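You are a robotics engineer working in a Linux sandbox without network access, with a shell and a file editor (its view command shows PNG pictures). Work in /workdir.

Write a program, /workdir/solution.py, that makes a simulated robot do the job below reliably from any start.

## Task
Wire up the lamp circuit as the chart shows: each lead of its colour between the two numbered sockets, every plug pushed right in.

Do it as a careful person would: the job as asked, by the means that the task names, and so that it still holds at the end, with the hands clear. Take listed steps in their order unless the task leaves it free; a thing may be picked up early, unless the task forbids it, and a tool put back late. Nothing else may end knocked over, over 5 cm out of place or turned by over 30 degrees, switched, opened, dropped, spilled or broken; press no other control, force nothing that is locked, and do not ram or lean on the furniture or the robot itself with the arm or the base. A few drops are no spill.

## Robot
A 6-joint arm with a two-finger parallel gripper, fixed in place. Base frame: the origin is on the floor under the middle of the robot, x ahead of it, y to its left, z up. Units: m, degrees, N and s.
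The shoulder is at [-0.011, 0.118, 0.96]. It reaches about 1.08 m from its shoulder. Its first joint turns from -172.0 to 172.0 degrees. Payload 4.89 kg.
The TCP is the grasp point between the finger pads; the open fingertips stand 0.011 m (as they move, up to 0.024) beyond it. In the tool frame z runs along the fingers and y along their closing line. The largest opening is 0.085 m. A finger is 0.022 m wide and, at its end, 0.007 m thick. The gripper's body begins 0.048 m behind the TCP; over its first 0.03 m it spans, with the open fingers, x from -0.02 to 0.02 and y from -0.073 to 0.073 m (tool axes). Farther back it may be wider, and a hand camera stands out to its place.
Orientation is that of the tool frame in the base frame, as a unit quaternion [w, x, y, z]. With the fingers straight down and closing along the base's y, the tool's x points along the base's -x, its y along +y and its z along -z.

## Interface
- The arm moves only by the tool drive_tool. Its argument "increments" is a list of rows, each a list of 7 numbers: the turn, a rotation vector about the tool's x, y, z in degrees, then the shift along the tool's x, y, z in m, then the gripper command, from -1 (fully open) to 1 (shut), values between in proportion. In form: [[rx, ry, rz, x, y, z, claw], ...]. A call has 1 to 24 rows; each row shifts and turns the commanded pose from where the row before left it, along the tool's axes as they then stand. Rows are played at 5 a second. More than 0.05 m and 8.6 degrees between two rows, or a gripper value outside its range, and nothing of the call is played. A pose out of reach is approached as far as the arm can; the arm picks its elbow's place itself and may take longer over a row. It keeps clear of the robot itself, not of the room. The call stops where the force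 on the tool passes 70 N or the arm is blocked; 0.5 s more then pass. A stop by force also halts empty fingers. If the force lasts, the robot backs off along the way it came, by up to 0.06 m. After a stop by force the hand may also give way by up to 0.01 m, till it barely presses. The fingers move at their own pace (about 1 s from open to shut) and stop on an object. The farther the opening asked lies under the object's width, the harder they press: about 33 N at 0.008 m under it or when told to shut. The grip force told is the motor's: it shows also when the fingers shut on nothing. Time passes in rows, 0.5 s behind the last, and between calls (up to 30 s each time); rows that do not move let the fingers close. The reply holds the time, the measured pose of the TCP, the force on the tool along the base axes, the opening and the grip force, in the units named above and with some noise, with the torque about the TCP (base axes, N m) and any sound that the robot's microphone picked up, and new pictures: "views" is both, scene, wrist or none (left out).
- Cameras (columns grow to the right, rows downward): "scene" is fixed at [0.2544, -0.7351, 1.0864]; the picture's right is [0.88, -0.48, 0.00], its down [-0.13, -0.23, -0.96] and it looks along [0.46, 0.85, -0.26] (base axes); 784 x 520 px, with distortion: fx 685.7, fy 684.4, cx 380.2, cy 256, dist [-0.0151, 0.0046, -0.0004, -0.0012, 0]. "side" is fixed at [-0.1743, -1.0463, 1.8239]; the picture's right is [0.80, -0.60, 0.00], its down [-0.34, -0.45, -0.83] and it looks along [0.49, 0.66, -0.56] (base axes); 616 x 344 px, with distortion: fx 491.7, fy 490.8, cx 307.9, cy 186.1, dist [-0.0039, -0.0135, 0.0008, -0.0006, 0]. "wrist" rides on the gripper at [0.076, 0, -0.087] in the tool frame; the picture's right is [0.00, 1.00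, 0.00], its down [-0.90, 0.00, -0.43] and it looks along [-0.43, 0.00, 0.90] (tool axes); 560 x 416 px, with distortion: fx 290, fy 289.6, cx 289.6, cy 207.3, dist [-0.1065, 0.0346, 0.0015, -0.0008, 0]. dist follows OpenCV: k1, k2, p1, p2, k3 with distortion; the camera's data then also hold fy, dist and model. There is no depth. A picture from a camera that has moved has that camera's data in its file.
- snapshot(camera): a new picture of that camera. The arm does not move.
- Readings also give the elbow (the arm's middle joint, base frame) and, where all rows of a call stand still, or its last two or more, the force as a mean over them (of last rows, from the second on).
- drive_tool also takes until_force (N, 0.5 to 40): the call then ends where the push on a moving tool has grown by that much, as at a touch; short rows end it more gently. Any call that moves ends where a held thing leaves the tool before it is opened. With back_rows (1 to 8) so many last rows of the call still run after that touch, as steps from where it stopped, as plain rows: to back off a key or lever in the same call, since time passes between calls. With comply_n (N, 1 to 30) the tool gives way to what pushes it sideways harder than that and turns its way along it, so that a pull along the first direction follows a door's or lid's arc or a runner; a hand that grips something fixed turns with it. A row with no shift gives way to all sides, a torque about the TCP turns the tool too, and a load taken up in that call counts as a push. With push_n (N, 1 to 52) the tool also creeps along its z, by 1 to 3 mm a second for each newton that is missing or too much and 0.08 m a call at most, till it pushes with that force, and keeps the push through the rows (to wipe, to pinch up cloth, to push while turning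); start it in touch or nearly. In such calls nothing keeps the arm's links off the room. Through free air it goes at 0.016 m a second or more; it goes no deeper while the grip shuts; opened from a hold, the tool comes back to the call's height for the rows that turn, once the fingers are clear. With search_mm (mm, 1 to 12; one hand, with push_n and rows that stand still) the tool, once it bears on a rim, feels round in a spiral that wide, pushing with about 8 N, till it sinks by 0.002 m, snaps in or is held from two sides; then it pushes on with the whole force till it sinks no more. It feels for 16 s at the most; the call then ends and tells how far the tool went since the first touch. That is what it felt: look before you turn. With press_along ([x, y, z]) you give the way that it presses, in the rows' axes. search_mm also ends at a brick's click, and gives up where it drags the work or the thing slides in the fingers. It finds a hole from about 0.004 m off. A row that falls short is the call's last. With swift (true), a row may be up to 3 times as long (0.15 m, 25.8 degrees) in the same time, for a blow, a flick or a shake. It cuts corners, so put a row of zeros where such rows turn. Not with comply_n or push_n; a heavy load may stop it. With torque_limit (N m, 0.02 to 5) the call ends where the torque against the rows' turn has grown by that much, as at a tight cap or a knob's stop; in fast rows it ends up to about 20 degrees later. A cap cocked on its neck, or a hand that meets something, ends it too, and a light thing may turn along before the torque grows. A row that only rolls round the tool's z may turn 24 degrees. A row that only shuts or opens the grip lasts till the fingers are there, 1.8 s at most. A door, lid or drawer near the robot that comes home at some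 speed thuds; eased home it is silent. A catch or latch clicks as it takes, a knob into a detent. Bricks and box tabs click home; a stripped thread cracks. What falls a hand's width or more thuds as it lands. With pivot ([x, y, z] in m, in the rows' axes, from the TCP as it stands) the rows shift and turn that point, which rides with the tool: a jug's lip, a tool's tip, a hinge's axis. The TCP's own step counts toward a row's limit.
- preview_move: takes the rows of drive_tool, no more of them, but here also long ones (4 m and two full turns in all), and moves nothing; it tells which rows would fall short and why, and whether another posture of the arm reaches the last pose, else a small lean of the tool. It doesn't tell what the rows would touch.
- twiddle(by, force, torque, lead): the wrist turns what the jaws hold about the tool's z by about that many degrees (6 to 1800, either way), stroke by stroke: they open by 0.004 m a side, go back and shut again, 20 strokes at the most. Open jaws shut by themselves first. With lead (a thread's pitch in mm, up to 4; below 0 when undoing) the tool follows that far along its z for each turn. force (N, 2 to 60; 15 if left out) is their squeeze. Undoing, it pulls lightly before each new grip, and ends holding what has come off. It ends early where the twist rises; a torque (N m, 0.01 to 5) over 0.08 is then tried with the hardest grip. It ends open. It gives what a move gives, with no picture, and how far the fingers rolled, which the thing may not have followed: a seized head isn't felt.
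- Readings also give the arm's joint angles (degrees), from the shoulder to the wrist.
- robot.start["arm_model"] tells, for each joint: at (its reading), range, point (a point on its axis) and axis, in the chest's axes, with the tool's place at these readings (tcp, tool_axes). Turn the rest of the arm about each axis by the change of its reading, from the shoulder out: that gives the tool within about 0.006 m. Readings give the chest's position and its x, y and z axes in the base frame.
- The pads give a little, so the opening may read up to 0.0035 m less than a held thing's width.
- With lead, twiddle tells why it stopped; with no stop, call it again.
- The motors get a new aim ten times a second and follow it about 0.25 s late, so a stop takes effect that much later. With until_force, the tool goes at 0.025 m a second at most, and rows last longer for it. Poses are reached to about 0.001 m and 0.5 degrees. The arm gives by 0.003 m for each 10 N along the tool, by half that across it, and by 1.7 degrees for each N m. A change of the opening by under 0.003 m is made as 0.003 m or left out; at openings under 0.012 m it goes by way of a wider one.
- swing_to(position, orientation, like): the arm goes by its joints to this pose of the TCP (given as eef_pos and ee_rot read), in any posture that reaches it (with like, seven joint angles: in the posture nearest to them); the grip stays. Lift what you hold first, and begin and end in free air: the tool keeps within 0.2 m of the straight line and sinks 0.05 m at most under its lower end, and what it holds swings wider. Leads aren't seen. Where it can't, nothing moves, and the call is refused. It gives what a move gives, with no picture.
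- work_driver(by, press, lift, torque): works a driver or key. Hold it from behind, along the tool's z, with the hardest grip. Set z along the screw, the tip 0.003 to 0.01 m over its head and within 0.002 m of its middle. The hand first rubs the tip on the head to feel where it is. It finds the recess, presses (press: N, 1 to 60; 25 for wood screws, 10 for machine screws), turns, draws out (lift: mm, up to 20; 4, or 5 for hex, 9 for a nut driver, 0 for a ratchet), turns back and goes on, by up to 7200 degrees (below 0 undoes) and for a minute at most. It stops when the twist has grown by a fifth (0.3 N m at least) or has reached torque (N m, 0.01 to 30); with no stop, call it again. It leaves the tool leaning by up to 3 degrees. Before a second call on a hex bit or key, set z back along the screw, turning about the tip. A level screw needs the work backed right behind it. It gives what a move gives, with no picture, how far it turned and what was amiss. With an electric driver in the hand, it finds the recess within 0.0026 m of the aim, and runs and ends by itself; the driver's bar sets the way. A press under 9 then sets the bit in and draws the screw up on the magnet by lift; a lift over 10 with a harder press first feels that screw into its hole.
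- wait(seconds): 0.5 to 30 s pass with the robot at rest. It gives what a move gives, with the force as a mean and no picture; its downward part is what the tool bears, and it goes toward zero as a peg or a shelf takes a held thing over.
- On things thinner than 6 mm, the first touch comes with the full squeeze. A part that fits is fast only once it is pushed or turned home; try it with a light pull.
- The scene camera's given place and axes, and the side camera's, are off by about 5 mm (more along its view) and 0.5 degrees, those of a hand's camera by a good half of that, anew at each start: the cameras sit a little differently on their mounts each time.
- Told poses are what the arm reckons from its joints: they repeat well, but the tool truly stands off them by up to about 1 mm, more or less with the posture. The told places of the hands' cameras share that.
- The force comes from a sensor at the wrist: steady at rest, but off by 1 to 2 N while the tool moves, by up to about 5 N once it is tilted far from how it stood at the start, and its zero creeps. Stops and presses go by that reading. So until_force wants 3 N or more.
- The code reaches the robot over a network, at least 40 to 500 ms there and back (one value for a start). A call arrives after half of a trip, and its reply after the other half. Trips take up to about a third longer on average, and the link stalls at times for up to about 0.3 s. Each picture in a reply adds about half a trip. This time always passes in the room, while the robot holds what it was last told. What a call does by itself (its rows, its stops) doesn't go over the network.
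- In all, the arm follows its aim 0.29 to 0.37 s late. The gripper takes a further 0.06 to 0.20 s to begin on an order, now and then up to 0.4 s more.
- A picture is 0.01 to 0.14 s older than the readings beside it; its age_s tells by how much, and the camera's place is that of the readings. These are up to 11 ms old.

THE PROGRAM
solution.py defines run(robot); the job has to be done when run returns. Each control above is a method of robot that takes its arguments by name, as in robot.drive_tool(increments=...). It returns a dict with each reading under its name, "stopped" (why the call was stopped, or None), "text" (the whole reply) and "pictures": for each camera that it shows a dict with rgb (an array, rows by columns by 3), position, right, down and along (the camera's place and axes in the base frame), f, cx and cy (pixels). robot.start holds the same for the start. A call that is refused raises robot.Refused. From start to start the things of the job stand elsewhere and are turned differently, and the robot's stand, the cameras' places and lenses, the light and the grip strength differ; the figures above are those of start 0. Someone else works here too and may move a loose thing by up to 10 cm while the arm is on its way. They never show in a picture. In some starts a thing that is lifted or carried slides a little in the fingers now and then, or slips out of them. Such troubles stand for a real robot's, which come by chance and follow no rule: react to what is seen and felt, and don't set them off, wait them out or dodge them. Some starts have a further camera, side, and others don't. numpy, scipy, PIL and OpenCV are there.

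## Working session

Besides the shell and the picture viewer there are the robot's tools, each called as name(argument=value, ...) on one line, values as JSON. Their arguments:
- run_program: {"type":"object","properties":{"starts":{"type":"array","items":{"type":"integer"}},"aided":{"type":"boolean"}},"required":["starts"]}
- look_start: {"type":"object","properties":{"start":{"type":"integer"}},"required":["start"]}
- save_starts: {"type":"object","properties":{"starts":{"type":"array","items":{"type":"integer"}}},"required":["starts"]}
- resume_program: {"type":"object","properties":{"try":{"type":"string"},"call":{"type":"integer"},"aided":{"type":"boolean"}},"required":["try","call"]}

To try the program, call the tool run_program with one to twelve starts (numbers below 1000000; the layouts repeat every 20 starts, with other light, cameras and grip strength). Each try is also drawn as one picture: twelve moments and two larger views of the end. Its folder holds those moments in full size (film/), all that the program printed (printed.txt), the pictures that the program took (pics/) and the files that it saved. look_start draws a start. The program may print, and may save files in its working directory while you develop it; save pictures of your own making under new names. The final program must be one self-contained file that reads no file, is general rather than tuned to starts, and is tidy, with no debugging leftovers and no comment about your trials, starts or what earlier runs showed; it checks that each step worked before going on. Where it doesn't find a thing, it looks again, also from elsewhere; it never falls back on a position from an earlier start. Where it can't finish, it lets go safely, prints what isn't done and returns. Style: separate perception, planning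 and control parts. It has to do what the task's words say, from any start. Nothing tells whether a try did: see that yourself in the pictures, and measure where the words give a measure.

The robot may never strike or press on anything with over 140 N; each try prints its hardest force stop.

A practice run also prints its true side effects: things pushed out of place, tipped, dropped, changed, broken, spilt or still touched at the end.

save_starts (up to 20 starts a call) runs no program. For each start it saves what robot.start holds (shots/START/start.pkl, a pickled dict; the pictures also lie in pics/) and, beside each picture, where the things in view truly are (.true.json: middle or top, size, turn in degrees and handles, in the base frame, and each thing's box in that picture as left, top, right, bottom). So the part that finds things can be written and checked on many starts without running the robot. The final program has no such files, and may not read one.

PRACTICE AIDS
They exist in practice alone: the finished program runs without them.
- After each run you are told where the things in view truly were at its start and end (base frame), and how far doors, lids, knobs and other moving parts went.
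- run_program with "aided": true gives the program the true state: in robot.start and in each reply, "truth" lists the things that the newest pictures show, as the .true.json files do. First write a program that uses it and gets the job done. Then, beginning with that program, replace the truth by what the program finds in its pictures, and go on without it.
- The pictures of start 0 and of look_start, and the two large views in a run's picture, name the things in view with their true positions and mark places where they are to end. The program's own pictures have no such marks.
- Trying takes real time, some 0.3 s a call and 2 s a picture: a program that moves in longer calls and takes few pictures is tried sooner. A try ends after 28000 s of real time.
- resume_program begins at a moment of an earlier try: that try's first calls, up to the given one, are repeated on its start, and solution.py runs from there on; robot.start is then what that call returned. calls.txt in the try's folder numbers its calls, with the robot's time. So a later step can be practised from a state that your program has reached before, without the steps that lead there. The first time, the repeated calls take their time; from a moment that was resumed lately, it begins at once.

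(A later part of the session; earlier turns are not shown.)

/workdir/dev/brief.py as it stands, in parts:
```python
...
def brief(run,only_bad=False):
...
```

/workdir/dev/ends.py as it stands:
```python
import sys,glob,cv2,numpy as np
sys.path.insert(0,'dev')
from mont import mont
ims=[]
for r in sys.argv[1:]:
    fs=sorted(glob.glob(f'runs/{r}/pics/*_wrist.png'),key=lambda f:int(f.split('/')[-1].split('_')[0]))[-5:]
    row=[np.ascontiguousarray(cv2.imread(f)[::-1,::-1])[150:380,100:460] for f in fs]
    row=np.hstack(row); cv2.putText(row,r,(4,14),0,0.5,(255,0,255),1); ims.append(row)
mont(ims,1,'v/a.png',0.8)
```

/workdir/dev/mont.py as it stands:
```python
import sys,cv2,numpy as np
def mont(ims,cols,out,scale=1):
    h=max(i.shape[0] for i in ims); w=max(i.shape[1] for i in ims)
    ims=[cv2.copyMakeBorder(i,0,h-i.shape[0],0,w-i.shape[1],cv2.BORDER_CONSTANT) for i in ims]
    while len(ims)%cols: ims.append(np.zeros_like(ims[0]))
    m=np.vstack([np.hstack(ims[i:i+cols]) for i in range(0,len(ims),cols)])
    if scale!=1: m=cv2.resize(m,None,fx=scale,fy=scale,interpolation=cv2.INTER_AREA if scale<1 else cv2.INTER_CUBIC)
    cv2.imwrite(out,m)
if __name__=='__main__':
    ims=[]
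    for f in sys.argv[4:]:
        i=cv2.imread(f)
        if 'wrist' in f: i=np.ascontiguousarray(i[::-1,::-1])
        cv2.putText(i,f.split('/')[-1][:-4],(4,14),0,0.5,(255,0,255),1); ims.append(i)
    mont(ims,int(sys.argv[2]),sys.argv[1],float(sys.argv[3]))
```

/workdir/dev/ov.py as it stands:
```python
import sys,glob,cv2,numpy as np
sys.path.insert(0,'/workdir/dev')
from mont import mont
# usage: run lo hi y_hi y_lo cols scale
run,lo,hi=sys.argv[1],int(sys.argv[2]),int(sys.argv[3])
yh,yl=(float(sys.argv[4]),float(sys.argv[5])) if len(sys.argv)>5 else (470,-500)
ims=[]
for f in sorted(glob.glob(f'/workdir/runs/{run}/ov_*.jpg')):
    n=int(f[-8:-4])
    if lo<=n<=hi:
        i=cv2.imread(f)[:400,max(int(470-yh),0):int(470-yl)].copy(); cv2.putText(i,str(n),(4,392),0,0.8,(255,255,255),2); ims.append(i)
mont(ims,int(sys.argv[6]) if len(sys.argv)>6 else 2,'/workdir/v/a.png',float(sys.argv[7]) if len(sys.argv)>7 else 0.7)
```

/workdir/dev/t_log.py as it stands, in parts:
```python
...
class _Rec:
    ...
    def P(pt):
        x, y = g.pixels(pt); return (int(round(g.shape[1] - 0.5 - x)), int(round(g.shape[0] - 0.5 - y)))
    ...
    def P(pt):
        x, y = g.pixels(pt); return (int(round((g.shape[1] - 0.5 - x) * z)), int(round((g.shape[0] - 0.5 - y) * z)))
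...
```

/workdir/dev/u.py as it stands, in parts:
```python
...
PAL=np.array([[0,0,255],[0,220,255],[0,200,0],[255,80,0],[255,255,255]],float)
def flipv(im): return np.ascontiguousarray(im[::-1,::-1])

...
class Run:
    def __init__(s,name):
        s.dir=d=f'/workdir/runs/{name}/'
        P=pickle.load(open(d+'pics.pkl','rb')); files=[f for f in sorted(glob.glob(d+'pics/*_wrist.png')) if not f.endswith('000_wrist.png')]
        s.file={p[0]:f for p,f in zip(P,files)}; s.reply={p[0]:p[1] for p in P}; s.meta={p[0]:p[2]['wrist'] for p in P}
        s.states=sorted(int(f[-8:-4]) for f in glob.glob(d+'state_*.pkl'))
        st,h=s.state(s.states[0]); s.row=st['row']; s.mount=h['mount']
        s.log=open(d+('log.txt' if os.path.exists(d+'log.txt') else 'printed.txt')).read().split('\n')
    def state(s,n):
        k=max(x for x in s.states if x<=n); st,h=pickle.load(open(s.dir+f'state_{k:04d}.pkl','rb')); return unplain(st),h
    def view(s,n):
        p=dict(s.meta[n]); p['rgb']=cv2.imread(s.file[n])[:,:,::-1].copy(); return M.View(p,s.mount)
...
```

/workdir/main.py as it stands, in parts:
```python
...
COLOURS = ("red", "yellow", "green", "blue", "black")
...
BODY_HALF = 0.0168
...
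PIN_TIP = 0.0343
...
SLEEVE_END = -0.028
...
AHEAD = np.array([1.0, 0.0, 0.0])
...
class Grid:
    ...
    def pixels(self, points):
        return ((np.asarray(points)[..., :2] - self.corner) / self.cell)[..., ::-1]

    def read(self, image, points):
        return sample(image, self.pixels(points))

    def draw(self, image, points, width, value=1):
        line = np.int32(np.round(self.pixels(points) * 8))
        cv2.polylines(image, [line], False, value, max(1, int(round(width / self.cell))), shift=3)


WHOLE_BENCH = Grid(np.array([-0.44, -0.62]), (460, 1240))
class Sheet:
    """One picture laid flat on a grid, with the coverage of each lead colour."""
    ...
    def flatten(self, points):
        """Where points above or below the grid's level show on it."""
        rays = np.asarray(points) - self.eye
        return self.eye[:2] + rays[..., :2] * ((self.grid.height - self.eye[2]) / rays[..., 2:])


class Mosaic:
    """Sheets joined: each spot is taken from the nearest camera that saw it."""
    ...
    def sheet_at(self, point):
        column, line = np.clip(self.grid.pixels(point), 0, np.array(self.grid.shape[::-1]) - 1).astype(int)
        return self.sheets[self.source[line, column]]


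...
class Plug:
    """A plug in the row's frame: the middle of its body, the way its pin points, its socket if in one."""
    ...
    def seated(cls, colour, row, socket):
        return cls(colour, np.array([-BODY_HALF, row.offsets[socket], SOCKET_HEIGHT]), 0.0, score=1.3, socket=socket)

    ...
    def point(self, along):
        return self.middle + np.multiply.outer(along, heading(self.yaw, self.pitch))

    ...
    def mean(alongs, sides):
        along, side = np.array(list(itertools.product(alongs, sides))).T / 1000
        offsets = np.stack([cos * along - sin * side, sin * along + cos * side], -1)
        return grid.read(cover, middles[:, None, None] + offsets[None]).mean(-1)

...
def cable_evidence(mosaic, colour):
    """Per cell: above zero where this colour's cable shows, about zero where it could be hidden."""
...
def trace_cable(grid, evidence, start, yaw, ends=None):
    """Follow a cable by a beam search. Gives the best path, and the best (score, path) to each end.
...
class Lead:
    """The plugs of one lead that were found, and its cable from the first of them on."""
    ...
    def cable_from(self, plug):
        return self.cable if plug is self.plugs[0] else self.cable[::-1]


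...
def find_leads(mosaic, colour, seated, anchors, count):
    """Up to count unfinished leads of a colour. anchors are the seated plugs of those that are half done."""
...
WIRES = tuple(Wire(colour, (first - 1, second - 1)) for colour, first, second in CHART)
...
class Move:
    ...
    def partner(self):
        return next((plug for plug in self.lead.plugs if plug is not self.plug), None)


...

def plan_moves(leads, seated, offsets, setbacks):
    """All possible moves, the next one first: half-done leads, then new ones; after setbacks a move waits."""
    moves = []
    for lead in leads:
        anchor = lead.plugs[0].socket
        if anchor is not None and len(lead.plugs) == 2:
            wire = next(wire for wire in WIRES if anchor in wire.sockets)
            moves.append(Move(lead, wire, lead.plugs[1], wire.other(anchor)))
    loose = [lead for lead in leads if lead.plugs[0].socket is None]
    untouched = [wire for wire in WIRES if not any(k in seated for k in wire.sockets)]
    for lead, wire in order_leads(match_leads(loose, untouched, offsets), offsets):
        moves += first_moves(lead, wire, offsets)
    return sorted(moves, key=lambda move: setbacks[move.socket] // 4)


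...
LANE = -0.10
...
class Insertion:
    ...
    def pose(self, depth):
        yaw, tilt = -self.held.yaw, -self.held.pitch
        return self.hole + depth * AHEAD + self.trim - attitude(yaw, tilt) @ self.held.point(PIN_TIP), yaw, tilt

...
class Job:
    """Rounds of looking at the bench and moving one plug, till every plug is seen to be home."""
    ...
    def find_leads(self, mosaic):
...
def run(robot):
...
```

View /workdir/v/a.png

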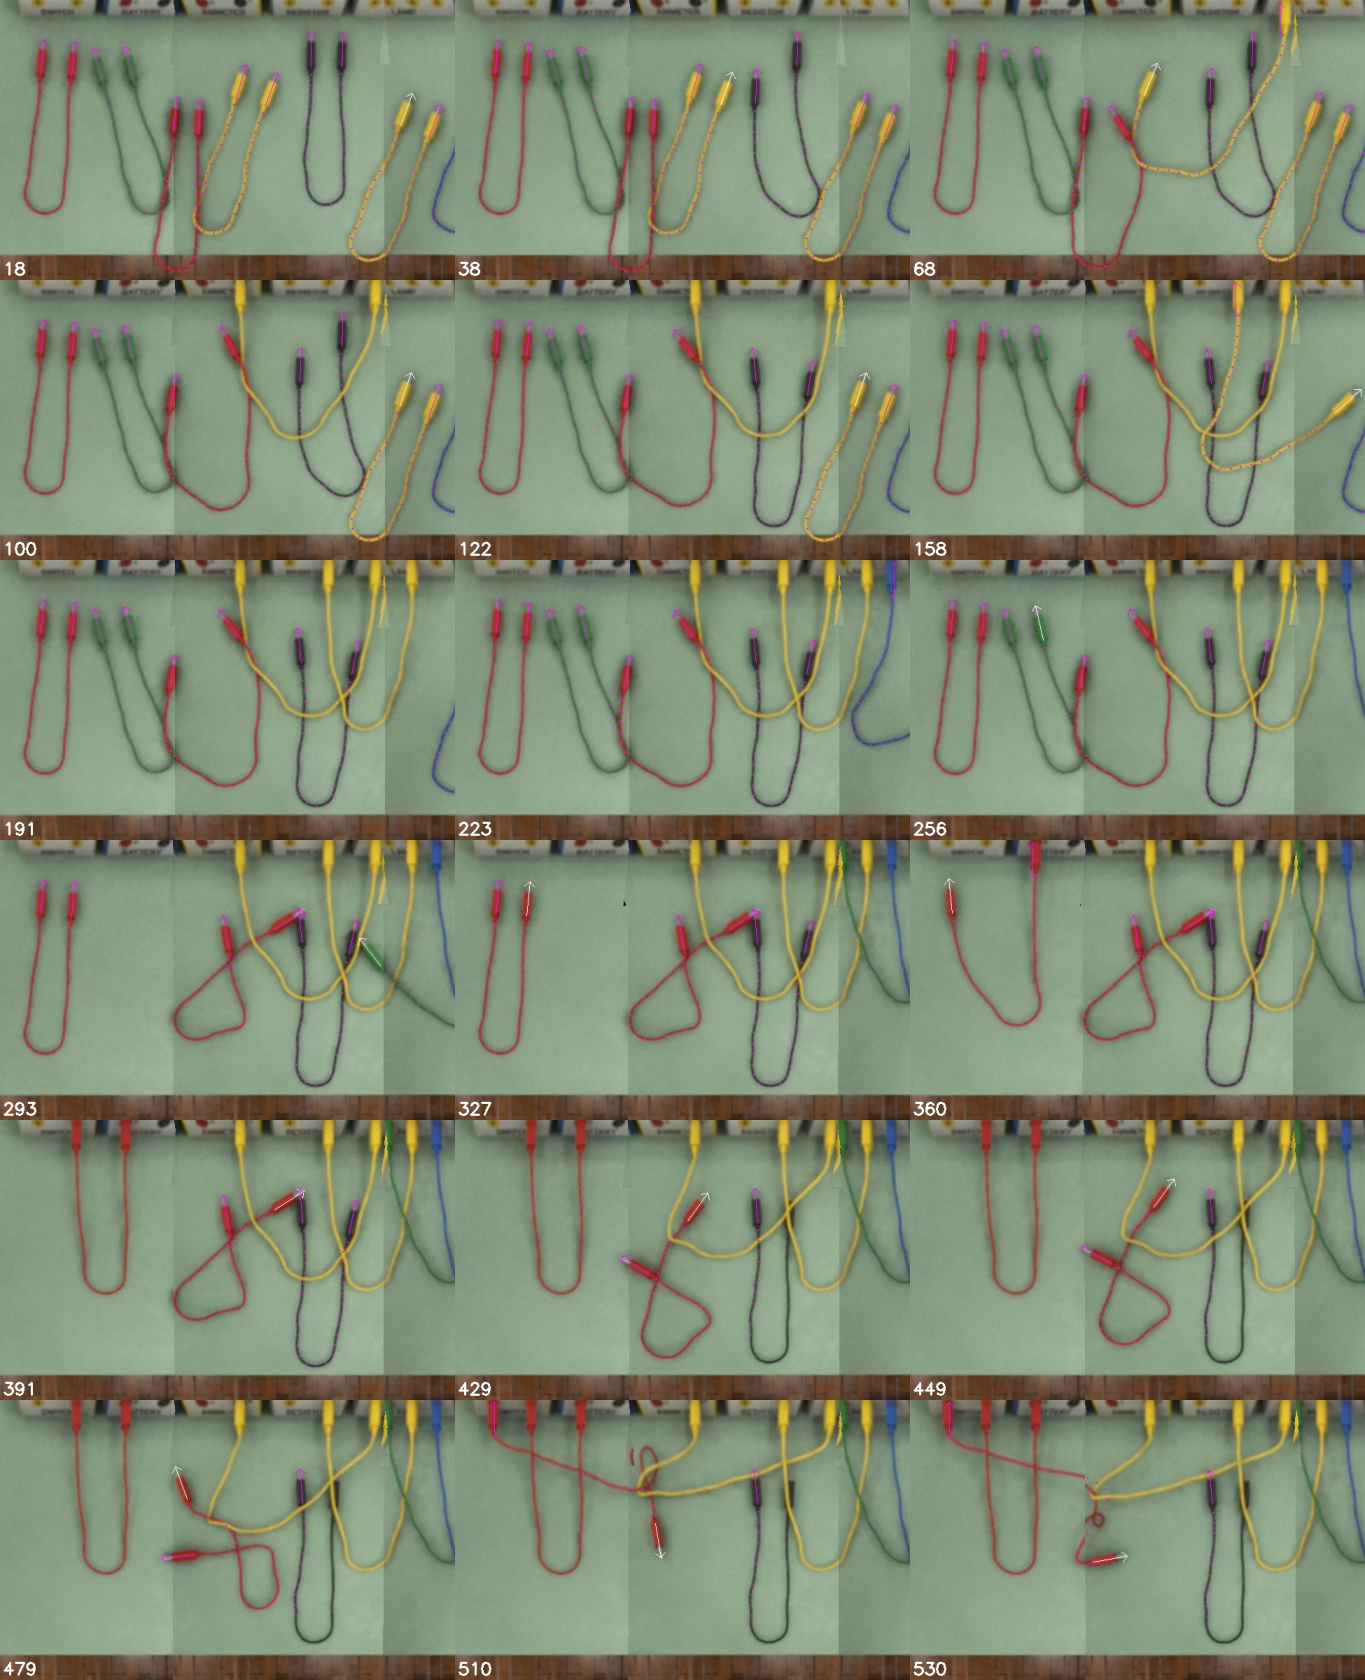

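```bash
cd /workdir; python3 dev/brief.py 016_start56 | cut -c1-130 | tail -12;  python3 dev/brief.py 016_start57 | cut -c1-170; python3 dev/ov.py 016_start56 328 700 200 -400 3 0.7; cp v/a.png v/b.png; python3 dev/ends.py 016_start56; python3 dev/mont.py v/c.png 1 1 v/b.png v/a.png
```

```text
264 red(-102,102,4)>1 r0.0 in18/18N
296 red(-111,85,-60)>5 r0.0 in18/18N
328 bla(-80,-105,-10)>4 ASIDE yellow [-53. -29.] CLEAR s0 r0.0 b0 to(-115,-35)
348 bla(-85,-104,-10)>4 ASIDE yellow [-61. 14.] CLEAR s0 r0.0 b0 to(-115,55)
368 bla(-85,-104,-10)>4 r7.5 CLEAR s20 r0.0 b0 to(-115,-80)
388 bla(-117,-78,-10)>4 r0.0 in17/17N
421 bla(-123,-116,-62)>7 r0.0 in18/24N
454 yel(-206,-174,19)>8 r0.0 enter4 in17/25N
487 yel(-186,-24,101)>11 z10p-15 r0.2 b20 enter-0 in17/19N
521 yel(-112,-10,-13)>9 r0.0 in18/30N
554 yel(-114,58,45)>6 r0.0 in18/22N
 GAP[9.0, 2.8, 1.0, 1.0] GAP[10.0, 12.8, 1.0, 1.0] GAP[10.0, 0.2, 0.5, 1.0] GAP[9.0, 2.8, 1.0, 1.0] RESEAT 9 2.8 w7.6 GAP[9.0, 2.8
## 016_start57
18 bla(-84,-70,-6)>4 ASIDE yellow [-87. -31.] CLEAR s0 r0.0 b0 to(-130,-30)
38 bla(-84,-70,-6)>4 ASIDE yellow [-76. 12.] CLEAR s0 r0.0 b0 to(-115,30)
58 bla(-84,-70,-6)>4 r0.0 in18/13N
90 bla(-88,-110,-47)>7 r0.0 enter2 in18/17N
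122 yel(-177,-184,36)>8 r0.0 FRONT[1.1, 0.5] in18/22N
154 yel(-131,-260,-10)>11 r0.0 in18/22N
186 blu(-238,-300,-58)>14 r0.0 in18/11N
216 blu(-92,-211,-32)>12 z8p-4 r0.0 in18/21N
248 gre(-90,214,10)>13 z8p-1 r0.0 HAUL [-130. -165.] FRONT[0.5, -1.0] in17/19N
285 gre(-160,-135,28)>10 z8p-4 r0.6 in18/22N
317 red(-72,297,38)>3 r0.0 in18/20N
348 red(-96,346,28)>2 r0.0 SIGHT[0.6, 0.1, 2.1, 0.3, 1.3, 1.0] in19/24N CAUGHT [-19. 294.1 260.6] [-0. 0.5 -0.9]
390 red(-115,113,-17)>1 r0.0 FAILED [-106.9 248.9 55.6] 0.0125 [ 3.2 -2.2 -1.2] stopped in row 15: the force on the tool chang
420 red(-132,73,-24)>5 r31.0 b-58 CLEAR s-31 r0.0 b-58 w7.2 to(-185,105)
442 red(-184,104,-22)>5 r0.0 SIGHT[-0.1, 0.0, 2.1, -0.0, 1.3, 1.0] in18/22N
474 red(-109,226,10)>1 z10p-11 r23.4 b-26 CLEAR s-103 r0.2 b-86 w2.9 to(-195,185)
496 red(-181,169,28)>1 z13p-14 r33.2 b-58 CLEAR s-58 r0.0 b-78 w2.9 to(-245,165)
518 red(-248,175,30)>1 z12p-19 ag0.6 r0.2 b28 w14.4
535 yel(-112,24,4)>6 r3.5 b-38 CLEAR s-20 r0.0 b-38 to(-150,25)
557 yel(-149,24,0)>6 r0.0 in18/12N
588 yel(-117,-44,-26)>9 r0.0 in18/20N
620 red(-246,176,34)>1 z12p-20 ag0.61 r0.2 b28 w14.4
637 red(-247,176,34)>1 z13p-20 ag0.63 r0.2 b28 w14.4
654 red(-247,177,34)>1 z13p-20 ag0.62 r0.2 b28 w14.4
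671 red(-247,177,36)>1 z13p-20 ag0.62 r0.2 b28 w14.4
688 red(-247,177,36)>1 z12p-20 ag0.63 r0.2 b28 w14.4
705 red(-247,177,36)>1 z10p-16 ag0.66 r0.2 b28 w14.4
722 red(-247,177,38)>1 z10p-15 ag0.63 r0.2 b28 w14.4
739 red(-247,177,38)>1 z13p-20 ag0.54 r0.2 b28 w14.4
756 red(-247,178,38)>1 z10p-14 ag0.65 r0.2 b28 w14.1
773 red(-246,177,38)>1 z13p-20 ag0.54 r0.2 b28 w14.4
790 red(-247,177,38)>1 z10p-16 ag0.65 r0.2 b28 w14.1
807 red(-246,177,40)>1 z13p-20 ag0.57 r0.2 b28 w14.4
824 red(-246,177,40)>1 z10p-15 ag0.64 r0.2 b28 w14.1
841 red(-246,177,40)>1 z10p-15 ag0.64 r0.2 b32 w14.1
858 red(-246,177,41)>1 z11p-14 ag0.67 r0.2 b28 w14.1
875 red(-246,177,41)>1 z13p-20 ag0.49 r0.2 b28 w14.4
892 red(-246,177,40)>1 z10p-15 ag0.65 r0.2 b28 w14.1
909 red(-246,177,41)>1 z10p-14 ag0.64 r0.2 b28 w14.1
926 red(-245,178,43)>1 z10p-14 ag0.64 r0.2 b32 w14.1
943 red(-246,178,45)>1 z11p-13 ag0.66 r0.2 b28 w13.6 SIGHT[1.1, 0.4, 1.2, 0.8, -6.6, 0.7] in20/22N
```

View /workdir/v/c.png

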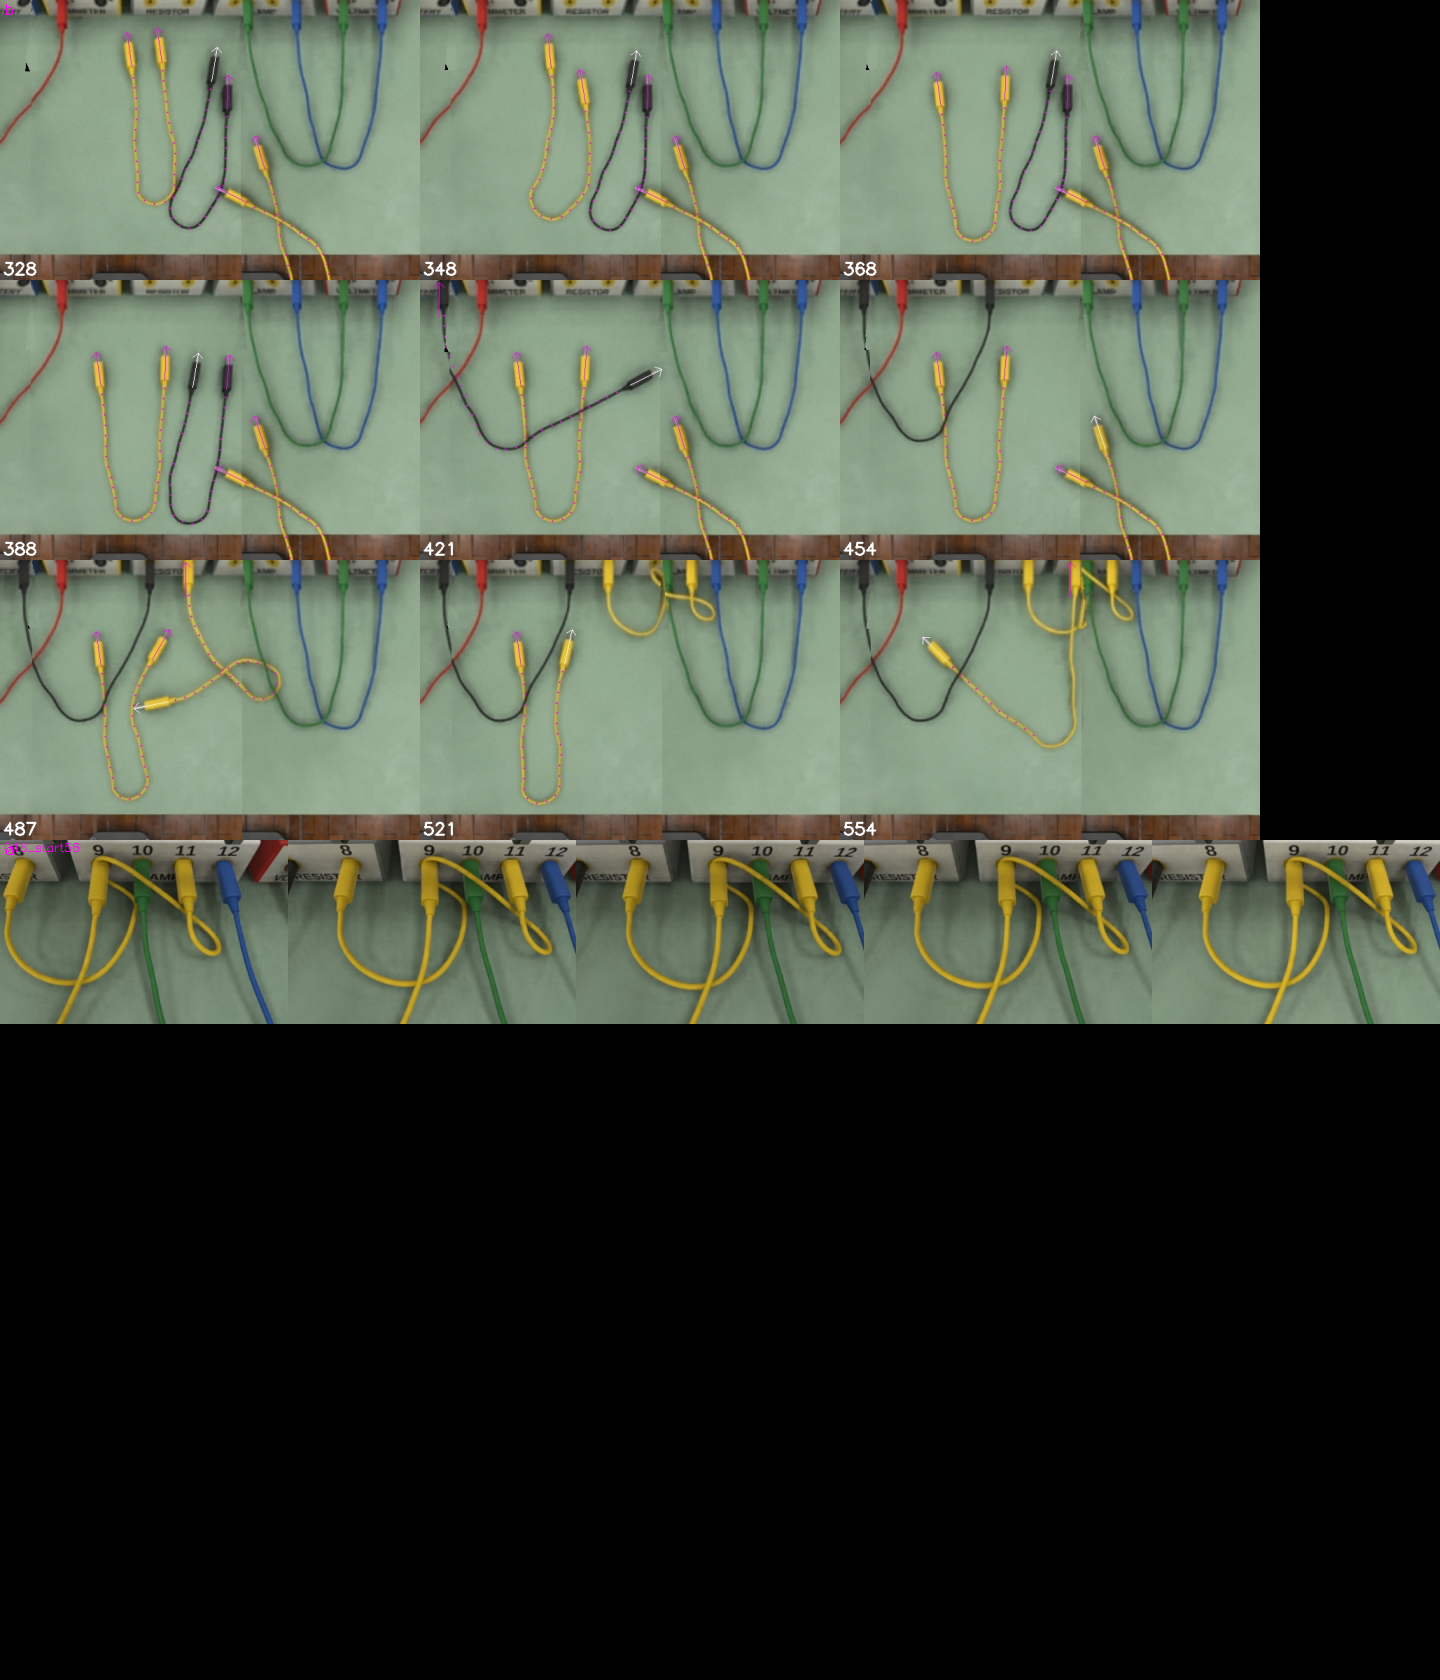

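```bash
cd /workdir; python3 dev/ov.py 016_start57 248 520 420 -50 5 0.6; cp v/a.png v/b.png;  python3 dev/ov.py 016_start58 410 560 20 -450 5 0.6; cp v/a.png v/c.png; python3 - <<'E'
import cv2,numpy as np
a,b=cv2.imread('/workdir/v/b.png'),cv2.imread('/workdir/v/c.png')
cv2.imwrite('/workdir/v/a.png',np.vstack([a,b]))
E
```

```text
(no output)
```

View /workdir/v/a.png

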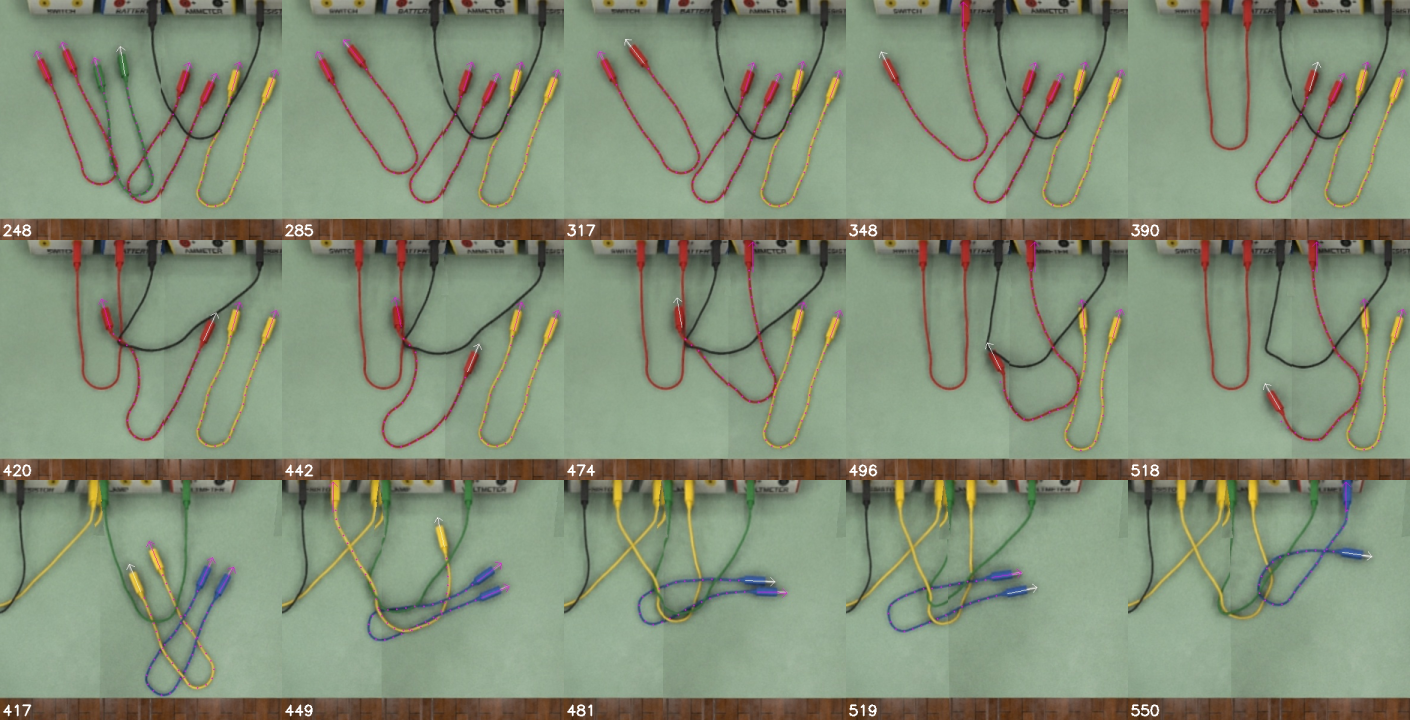

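```bash
cd /workdir/dev; cat c2.py; cat > h0.py <<'E'
# cache the leads and finished loops of every overview
from u import *
from main import *
M.log=lambda *a:None
def job_at(r,n):
    st,h=r.state(n); j=Job.__new__(Job); j.__dict__.update(st)
    class H: row=r.row
    j.hand=H; return j
def mosaic_at(r,n):
    k0=max(x for x in r.states if x<=n)
    ns=[k for k in r.file if k0<k<=n and r.pose(k)[0][2]>0.2]
    return Mosaic([Sheet(r.view(k),r.row,WHOLE_BENCH) for k in ns])
def rounds(r): return sorted(int(f[-8:-4]) for f in glob.glob(r.dir+'ov_*.jpg'))
E
```

```text
from u import *
from main import *
import main
main.log=lambda *a: None
class H: pass
def job_at(r,n):
    j=Job.__new__(Job); j.hand=H(); j.hand.row=r.row; j.seated=r.state(n)[0]['seated']; return j
if __name__=='__main__':
  for a in sys.argv[1:]:
    name,n=a.split(':'); r=Run(name); n=int(n)
    ns=[k for k in sorted(r.file) if k<=n][-3:]
    m=Mosaic([Sheet(r.view(k),r.row,WHOLE_BENCH) for k in ns]); j=job_at(r,n)
    t=time.time(); leads=j.find_leads(m); moves=plan_moves(leads,j.seated,r.row.offsets,Counter())
    print(a,round(time.time()-t,1),' | '.join(f"{l.plugs[0].colour[:3]}:{l.score:.1f} "+' '.join(f'({p.middle[0]*1e3:.0f},{p.middle[1]*1e3:.0f},{p.yaw:.0f})' for p in l.plugs) for l in leads))
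    print('   order',[mv.socket+1 for mv in moves],'way',[(w.plug.colour,w.plug.middle[:2]*1e3,free_spot(m,w,w.plug.middle,loops_before(moves,w,r.row.offsets),[o.plug for o in moves if o is not w])*1e3) for w in (in_the_way(moves,r.row.offsets) if moves else [])])
```

```bash
cd /workdir/dev; cat > h1.py <<'E'
from h0 import *
import resource
def trace_loop(mosaic, plugs):
    first, second = plugs
    sheet = mosaic.sheet_at((first.middle + second.middle) / 2 - 0.1*AHEAD)
    evidence = cable_evidence(Mosaic(mosaic.sheets, sheet), first.colour)
    start, end = (sheet.flatten(plug.point(SLEEVE_END)) for plug in plugs)
    reached = trace_cable(mosaic.grid, evidence, start, 0.0, {second: (end, 0.0)})[1]
    score, cable = reached.get(second, (-9,np.array([start,end])))
    return Lead(plugs, cable, score)
def pl(p): return (p.colour,p.middle,p.yaw,p.pitch,p.score,p.socket)
for name in sys.argv[1:]:
    r=Run(name); out={}
    for n in rounds(r):
        try: m=mosaic_at(r,n)
        except Exception as e: continue
        j=job_at(r,n); leads=j.find_leads(m)
        loops=[trace_loop(m,[Plug.seated(w.colour,r.row,k) for k in w.sockets]) for w in WIRES if set(w.sockets)<=set(j.seated)]
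        out[n]=([([pl(p) for p in l.plugs],l.cable,l.score) for l in leads],[([pl(p) for p in l.plugs],l.cable,l.score) for l in loops],np.uint8(m.cover*255)[100:])
        import zlib; out[n]=out[n][:2]+(zlib.compress((out[n][2]//16*16).tobytes(),1),)
    pickle.dump(out,open(f'/workdir/v/leads_{name}.pkl','wb'))
    print(name,len(out),'loop scores',np.percentile([l[2] for v in out.values() for l in v[1]] or [0],[0,5,50]).round(2),resource.getrusage(0).ru_maxrss//1024,'MB',flush=True)
E
(python3 h1.py 015_start2{0,1,3,5,6,7,8,9} 016_start50 > h1a.txt 2>&1 &) ; timeout 570 python3 h1.py 016_start{42,44,51,53,56,57,58,59}; cat h1a.txt
```

```text
016_start42 19 loop scores [0.7  0.75 0.9 ] 422 MB
016_start44 24 loop scores [-9.  -9.   0.8] 430 MB
016_start51 19 loop scores [-9.   -9.    0.84] 430 MB
016_start53 18 loop scores [-9.   -9.    0.73] 430 MB
016_start56 19 loop scores [-9.    0.74  0.9 ] 430 MB
015_start20 22 loop scores [-9.   -9.    0.82] 422 MB
015_start21 19 loop scores [-9.  -9.   0.9] 428 MB
015_start23 27 loop scores [-9.   -9.    0.75] 428 MB
015_start25 20 loop scores [-9.   -9.    0.77] 428 MB
```

```bash
cd /workdir/dev; timeout 575 python3 h1.py 016_start{57,58,59}; cat h1a.txt | tail -5
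```

```text
016_start57 41 loop scores [-9. -9. -9.] 521 MB
016_start58 19 loop scores [-9.   -9.    0.84] 521 MB
016_start59 21 loop scores [-9. -9. -9.] 521 MB
015_start26 24 loop scores [-9.   -9.    0.88] 428 MB
015_start27 15 loop scores [-9.   -9.    0.91] 428 MB
015_start28 16 loop scores [-9.   -9.    0.81] 437 MB
015_start29 24 loop scores [-9.   -9.    0.83] 437 MB
016_start50 4 loop scores [0.91 0.91 0.91] 437 MB
```

```bash
cd /workdir/dev; cat > h2.py <<'E'
from h0 import *
import zlib,subprocess
from scipy import ndimage
class Mo: grid=WHOLE_BENCH
def load(name):
    D=pickle.load(open(f'/workdir/v/leads_{name}.pkl','rb'))
    for n,(leads,loops,z) in D.items():
        m=Mo(); m.cover=np.zeros((460,1240,5),np.float32); m.cover[100:]=(np.frombuffer(zlib.decompress(z),np.uint8).reshape(360,1240,5)+6)/255
        yield n,[Lead(tuple(Plug(*p) for p in l[0]),l[1],l[2]) for l in leads],m
def dense(line):
    d=np.r_[0,np.cumsum(np.linalg.norm(np.diff(line,axis=0),axis=1))]; s=np.arange(0,d[-1],0.001)
    return np.c_[np.interp(s,d,line[:,0]),np.interp(s,d,line[:,1])]
def cross2(a,b): return a[...,0]*b[...,1]-a[...,1]*b[...,0]
def crossings(a,b):
    da,db=np.diff(a,axis=0)[:,None],np.diff(b,axis=0)[None]; gap=b[None,:-1]-a[:-1,None]; det=cross2(da,db)+1e-15
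    t,u=cross2(gap,db)/det,cross2(gap,da)/det
    return np.argwhere((t>1e-6)&(t<1-1e-6)&(u>1e-6)&(u<1-1e-6))
def runs(mask):
    lab,c=ndimage.label(mask); return [int(np.mean(np.nonzero(lab==i+1)[0])) for i in range(c)]
if __name__=='__main__':
  for name in sys.argv[1:]:
    r=Run(name); print('##',name)
    B={l.split()[0]:l for l in subprocess.run(['python3','/workdir/dev/brief.py',name],capture_output=True,text=True).stdout.split('\n') if l.strip()}
    for n,leads,m in load(name):
        st=r.state(n)[0]; moves=plan_moves(leads,st['seated'],r.row.offsets,st['setbacks'])
        b=B.get(str(n),'')
        if not moves or not re.search(r' in\d|FAILED',b): continue
        mv=moves[0]; P=mv.plug
        if mv.partner is None: print(n,'single'); continue
        cab=mv.lead.cable_from(P); line=np.vstack([P.point(PIN_TIP)[:2],cab,mv.partner.point(BODY_HALF)[:2]])
        d=dense(cab); cov=m.grid.read(m.cover,d); k=COLOURS.index(P.colour)
        side=r.row.offsets[mv.socket]; way=np.array([P.middle[:2],(min(P.middle[0],LANE),P.middle[1]),(LANE,side),(-0.06,side)]); w=dense(way)
        wc=m.grid.read(m.cover,w)
        rest=m.cover[...,k].copy(); m.grid.draw(rest,cab,0.008,0)
        for p in mv.lead.plugs: m.grid.draw(rest,p.point([PIN_TIP,SLEEVE_END]),0.018,0)
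        t=np.gradient(ndimage.uniform_filter1d(d,7,axis=0,mode='nearest'),axis=0); nrm=t[:,::-1]*(1,-1); nrm/=np.linalg.norm(nrm,axis=1,keepdims=True)+1e-9
        cov[:,k]=np.min([ndimage.maximum_filter1d(m.grid.read(rest,d+s*0.006*nrm),21) for s in (1,-1)],axis=0); wc[:,k]=m.grid.read(rest,w)
        out=[]
        for c in range(5):
            xs=runs(cov[:,c]>0.45); ws=runs(wc[:,c]>0.45)
            if xs and ws and len(w)-ws[0]>0.05e3: out.append(f'{COLOURS[c][:3]} s{xs}({cov[:,c].max():.2f}) beyond{len(w)-ws[0]}')
        sc=[tuple(x*5) for x in crossings(line,line) if x[0]<x[1]]; wo=[x[1]*5 for x in crossings(way,line[2:])]
        if sc: out.append(f'SELF{[int(a) for a,_ in sc]}')
        if wo: out.append(f'OWNWAY{[int(a) for a in wo]}')
        if out: print(b[:26],'1st' if mv.partner.socket is None else '2nd','; '.join(out),'|',' '.join(re.findall('HAUL|FAILED|CAUGHT|NOSNAP',b)))
E
python3 h2.py 015_start2{0,1,3,5,6,7,8,9} 016_start{42,44,51,53,56,57,58,59}
```

```text
## 015_start20
346 gre(-117,-152,30)>10 r 2nd SELF[315, 315, 315] | 
398 red(-161,314,73)>3 r0. 1st SELF[65]; OWNWAY[395] | 
429 red(-74,288,73)>2 r0.0 2nd SELF[65, 95, 115] | 
541 bla(-215,-91,6)>4 z8p1 1st yel s[396](0.71) beyond296 | HAUL
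## 015_start21
109 yel(-205,-198,-40)>11  2nd SELF[275, 280, 285, 290, 295, 300, 305, 310, 315] | 
143 blu(-69,-299,-32)>12 r 1st SELF[0, 0, 0, 5, 5, 5]; OWNWAY[0] | 
206 gre(-57,175,-2)>13 r0. 1st SELF[255] | HAUL
336 red(-72,131,28)>1 r0.0 1st SELF[255] | 
366 red(-74,108,-47)>5 r0. 2nd SELF[35, 40, 45, 50, 55, 60] | 
494 bla(-139,-31,-2)>4 r0. 1st yel s[367](0.77) beyond195 | HAUL
## 015_start23
38 gre(-111,192,10)>13 r0. 1st red s[290](0.96) beyond465; SELF[110, 110, 110, 110] | HAUL
476 yel(-124,-57,-36)>9 r0 2nd SELF[15, 15, 40, 55] | 
508 yel(-72,-226,-4)>8 r0. 1st gre s[92](0.94) beyond143 | 
561 yel(-182,-248,-36)>11  2nd gre s[291](0.89) beyond80; SELF[115, 120, 125] | 
695 red(-112,320,30)>2 r1. 2nd red s[260](0.84) beyond53 | 
## 015_start25
58 bla(-106,-76,6)>4 r0.0  1st yel s[219, 281](0.92) beyond247 | 
92 bla(-104,-113,-52)>7 r0 2nd yel s[64, 133](0.65) beyond60 | 
185 blu(-56,-311,-28)>12 r 1st OWNWAY[15] | 
247 gre(-105,207,2)>13 r0. 1st red s[96](0.88) beyond460; SELF[305, 310, 315] | HAUL
401 red(-65,120,-13)>1 r0. 1st bla s[56, 311](0.96) beyond229; SELF[310, 310, 310, 310, 310, 310, 310, 310, 310, 310, 310, 310, 310]; OWNWAY[0] | 
432 red(-52,52,-40)>5 r0.8 2nd bla s[15](0.96) beyond117; OWNWAY[30] | FAILED
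## 015_start26
58 bla(-108,-93,20)>4 r0.0 1st yel s[40, 104](0.94) beyond160 | HAUL
291 yel(-215,-21,-26)>9 r0 2nd yel s[23](0.71) beyond94 | 
321 yel(-106,-90,2)>11 r0. 1st yel s[51, 391](0.65) beyond95 | 
352 yel(-123,-93,-84)>8 r0 2nd SELF[375, 380] | 
413 blu(-129,-361,-34)>14  2nd SELF[130, 135, 275, 275] | 
444 gre(-79,235,-18)>13 r0 1st SELF[95, 100, 105] | HAUL
## 015_start27
48 yel(-52,-230,-17)>11 r0 2nd OWNWAY[20] | 
142 gre(-77,207,12)>13 r0. 1st SELF[135, 135, 140, 140, 145, 145] | HAUL
210 red(-48,301,4)>3 r0.0  1st OWNWAY[15] | 
241 red(-55,345,6)>2 r0.0  2nd OWNWAY[10] | 
421 bla(-49,11,-28)>4 r0.0 1st yel s[43](0.80) beyond168; SELF[295]; OWNWAY[20] | 
454 bla(-35,-31,-20)>7 r0. 2nd OWNWAY[5] | 
## 015_start28
167 blu(-51,-318,-32)>12 r 1st OWNWAY[20] | 
231 gre(-53,215,28)>13 r0. 1st OWNWAY[20] | HAUL
454 bla(-38,-28,-13)>7 r0. 1st OWNWAY[30] | 
487 bla(-103,70,-6)>4 r0.0 2nd SELF[325, 325] | 
## 015_start29
18 blu(-67,-222,17)>14 r0. 1st SELF[260]; OWNWAY[0] | 
48 blu(-64,-178,8)>12 r0.0 2nd OWNWAY[0] | 
265 red(-65,108,10)>5 r0.0 1st SELF[270] | 
369 bla(-61,-65,-10)>4 r0. 1st OWNWAY[5] | 
402 bla(-71,-106,-38)>7 r0 2nd OWNWAY[5] | 
434 yel(-162,-3,-60)>9 r0. 1st SELF[5, 10, 15] | 
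## 016_start42
49 yel(-170,100,64)>6 r0.0 2nd SELF[20, 25, 25, 30, 30, 35, 35, 40, 40, 45, 45] | 
164 gre(-54,183,2)>13 r0.0 1st red s[203, 267](0.96) beyond465; SELF[365]; OWNWAY[10] | HAUL
285 red(-104,344,28)>2 r0. 2nd SELF[315, 315, 315, 315] | 
398 bla(-66,-54,18)>4 r0.0 1st yel s[80, 200, 374](0.91) beyond177 | 
452 bla(-145,-97,-12)>7 r0 2nd yel s[98, 179, 214](0.96) beyond109 | 
## 016_start44
301 gre(-72,226,-30)>13 r0 1st red s[347](0.88) beyond443 | HAUL
431 red(-89,114,15)>1 r0.0 1st SELF[255, 255, 255, 255, 255, 255, 255, 260, 260, 260, 260, 260, 260, 260, 390, 395, 400, 405] | 
572 yel(-106,-41,-24)>9 r0 2nd SELF[50, 55, 60, 315] | 
## 016_start51
18 gre(-68,170,17)>13 z8p- 1st red s[190](0.84) beyond447; OWNWAY[0] | HAUL
324 bla(-203,-75,-73)>7 r0 2nd yel s[151](0.73) beyond73 | 
355 yel(-54,32,-30)>6 r0.0 1st OWNWAY[10] | 
420 yel(-69,-216,-11)>8 r0 1st gre s[76](0.71) beyond143 | 
475 yel(-145,-240,-30)>11  2nd gre s[277](0.73) beyond90 | 
## 016_start53
38 bla(-58,-71,-20)>4 r0.0 1st OWNWAY[10] | 
70 bla(-79,-111,-47)>7 r0. 2nd OWNWAY[0] | 
392 red(-31,76,4)>5 r0.5 b 2nd OWNWAY[5, 35] | 
531 yel(-92,167,42)>6 z8p- 2nd SELF[100, 100, 100, 105, 105, 105] | 
## 016_start56
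230 red(-124,333,26)>2 r0. 2nd SELF[105, 105, 105, 105, 105] | 
264 red(-102,102,4)>1 r0.0 1st SELF[325, 325, 330, 330, 335, 335, 340, 340] | 
421 bla(-123,-116,-62)>7 r 2nd yel s[67, 159](0.64) beyond63 | 
454 yel(-206,-174,19)>8 r0 1st SELF[65] | 
487 yel(-186,-24,101)>11 z 2nd gre s[145, 192](0.83) beyond67; SELF[85]; OWNWAY[80, 100, 275] | 
554 yel(-114,58,45)>6 r0.0 2nd SELF[55, 60, 60] | 
## 016_start57
58 bla(-84,-70,-6)>4 r0.0  1st SELF[35, 40] | 
90 bla(-88,-110,-47)>7 r0. 2nd OWNWAY[25] | 
154 single
216 blu(-92,-211,-32)>12 z 1st SELF[375, 380, 385] | 
285 gre(-160,-135,28)>10 z 1st gre s[115, 190](0.82) beyond474; bla s[31](0.85) beyond532 | 
317 red(-72,297,38)>3 r0.0 1st gre s[108, 182](0.81) beyond472; bla s[26, 350](0.89) beyond530; SELF[50, 50] | 
348 red(-96,346,28)>2 r0.0 1st bla s[353, 378](0.96) beyond297 | CAUGHT
390 red(-115,113,-17)>1 r0 1st bla s[358, 374](0.96) beyond290 | FAILED
442 red(-184,104,-22)>5 r0 1st red s[193](0.96) beyond284; SELF[0, 0, 20, 25] | 
557 yel(-149,24,0)>6 r0.0  1st red s[92, 105](0.54) beyond298 | 
943 red(-246,178,45)>1 z11 2nd SELF[140] | 
## 016_start58
126 red(-56,307,13)>3 r0.0 1st OWNWAY[10] | 
156 red(-67,350,13)>2 r0.0 2nd OWNWAY[0] | 
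266 bla(-146,-50,-11)>4 r0 1st yel s[95, 305, 385](0.88) beyond165; SELF[100] | 
299 bla(-151,-93,-62)>7 r0 2nd SELF[75, 80] | 
331 yel(-47,69,-30)>6 r0.0 1st SELF[390] | 
550 blu(-103,-354,-98)>12  2nd gre s[83, 169](0.84) beyond60; SELF[20, 65, 70, 75]; OWNWAY[60, 320] | 
## 016_start59
122 yel(-144,-177,-18)>8 A 1st red s[177, 214, 242, 362, 400](0.96) beyond696 | 
158 yel(-159,-220,-47)>11  2nd yel s[38, 73](0.96) beyond413; OWNWAY[80] | 
223 blu(-112,-319,-17)>14  1st yel s[370](0.78) beyond209; gre s[91](0.67) beyond488 | 
256 gre(-78,213,13)>13 r0. 1st red s[117](0.76) beyond686; SELF[40, 55, 60, 65, 90, 90, 95, 95] | HAUL
293 gre(-147,-134,38)>10 r 1st yel s[18, 54, 343](0.82) beyond239; SELF[120, 120, 120, 120] | 
327 red(-72,296,-6)>3 r0.0 1st yel s[14, 50, 337](0.80) beyond240 | 
360 red(-68,341,6)>2 r0.0  1st yel s[376](0.77) beyond264 | 
391 red(-99,-7,-58)>1 z8p5 1st yel s[22](0.78) beyond643; SELF[70] | FAILED CAUGHT CAUGHT CAUGHT
449 red(-91,42,-36)>1 SING 1st yel s[20, 339](0.96) beyond246; SELF[60] | FAILED
479 red(-106,138,20)>1 SIN 1st red s[323](0.58) beyond313; yel s[364](0.96) beyond231 | 
530 single
```

```bash
cd /workdir/dev; sed -i "s|files=\[f for f in sorted(glob.glob(d+'pics/\*_wrist.png')) if not f.endswith('000_wrist.png')\]|files=[f for f in sorted(glob.glob(d+'pics/*_wrist.png'),key=lambda f:int(os.path.basename(f).split('_')[0])) if not f.endswith('/000_wrist.png')]|" u.py; grep -n "files=" u.py | cut -c1-220
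sed -i 's/^        loops=\[trace_loop.*/        loops=[]/' h1.py; (python3 h1.py 016_start57 016_start59 > h1a.txt 2>&1 &)
cat > h3.py <<'E'
from h2 import *
ims=[]
for a in sys.argv[1:]:
    name,n=a.split(':'); n=int(n); r=Run(name)
    for k,leads,m in load(name):
        if k==n: break
    st=r.state(n)[0]; mv=plan_moves(leads,st['seated'],r.row.offsets,st['setbacks'])[0]
    im=np.uint8(np.clip(m.cover@PAL,0,255)); z=2; im=cv2.resize(flipv(im),None,fx=z,fy=z); g=m.grid
    P=lambda q:np.int32(np.round((np.array(g.shape[::-1])-0.5-g.pixels(q))*z))
    cv2.polylines(im,[P(mv.lead.cable)],False,(255,0,255),1)
    c=P(mv.lead.cable).mean(0).astype(int); x=np.clip(c[0]-230,0,im.shape[1]-460); im=im[60:700,x:x+460].copy()
    cv2.putText(im,f'{a[4:]} L{len(mv.lead.cable)*5-5}',(4,14),0,0.5,(0,255,255),1); ims.append(im)
mont(ims,4,'/workdir/v/a.png',0.8)
E
python3 h3.py 015_start21:336 016_start42:49 016_start56:230 016_start53:531 016_start44:431 015_start20:429 016_start58:550 016_start56:487
```

```text
46:        P=pickle.load(open(d+'pics.pkl','rb')); files=[f for f in sorted(glob.glob(d+'pics/*_wrist.png'),key=lambda f:int(os.path.basename(f).split('_')[0])) if not f.endswith('/000_wrist.png')]
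```

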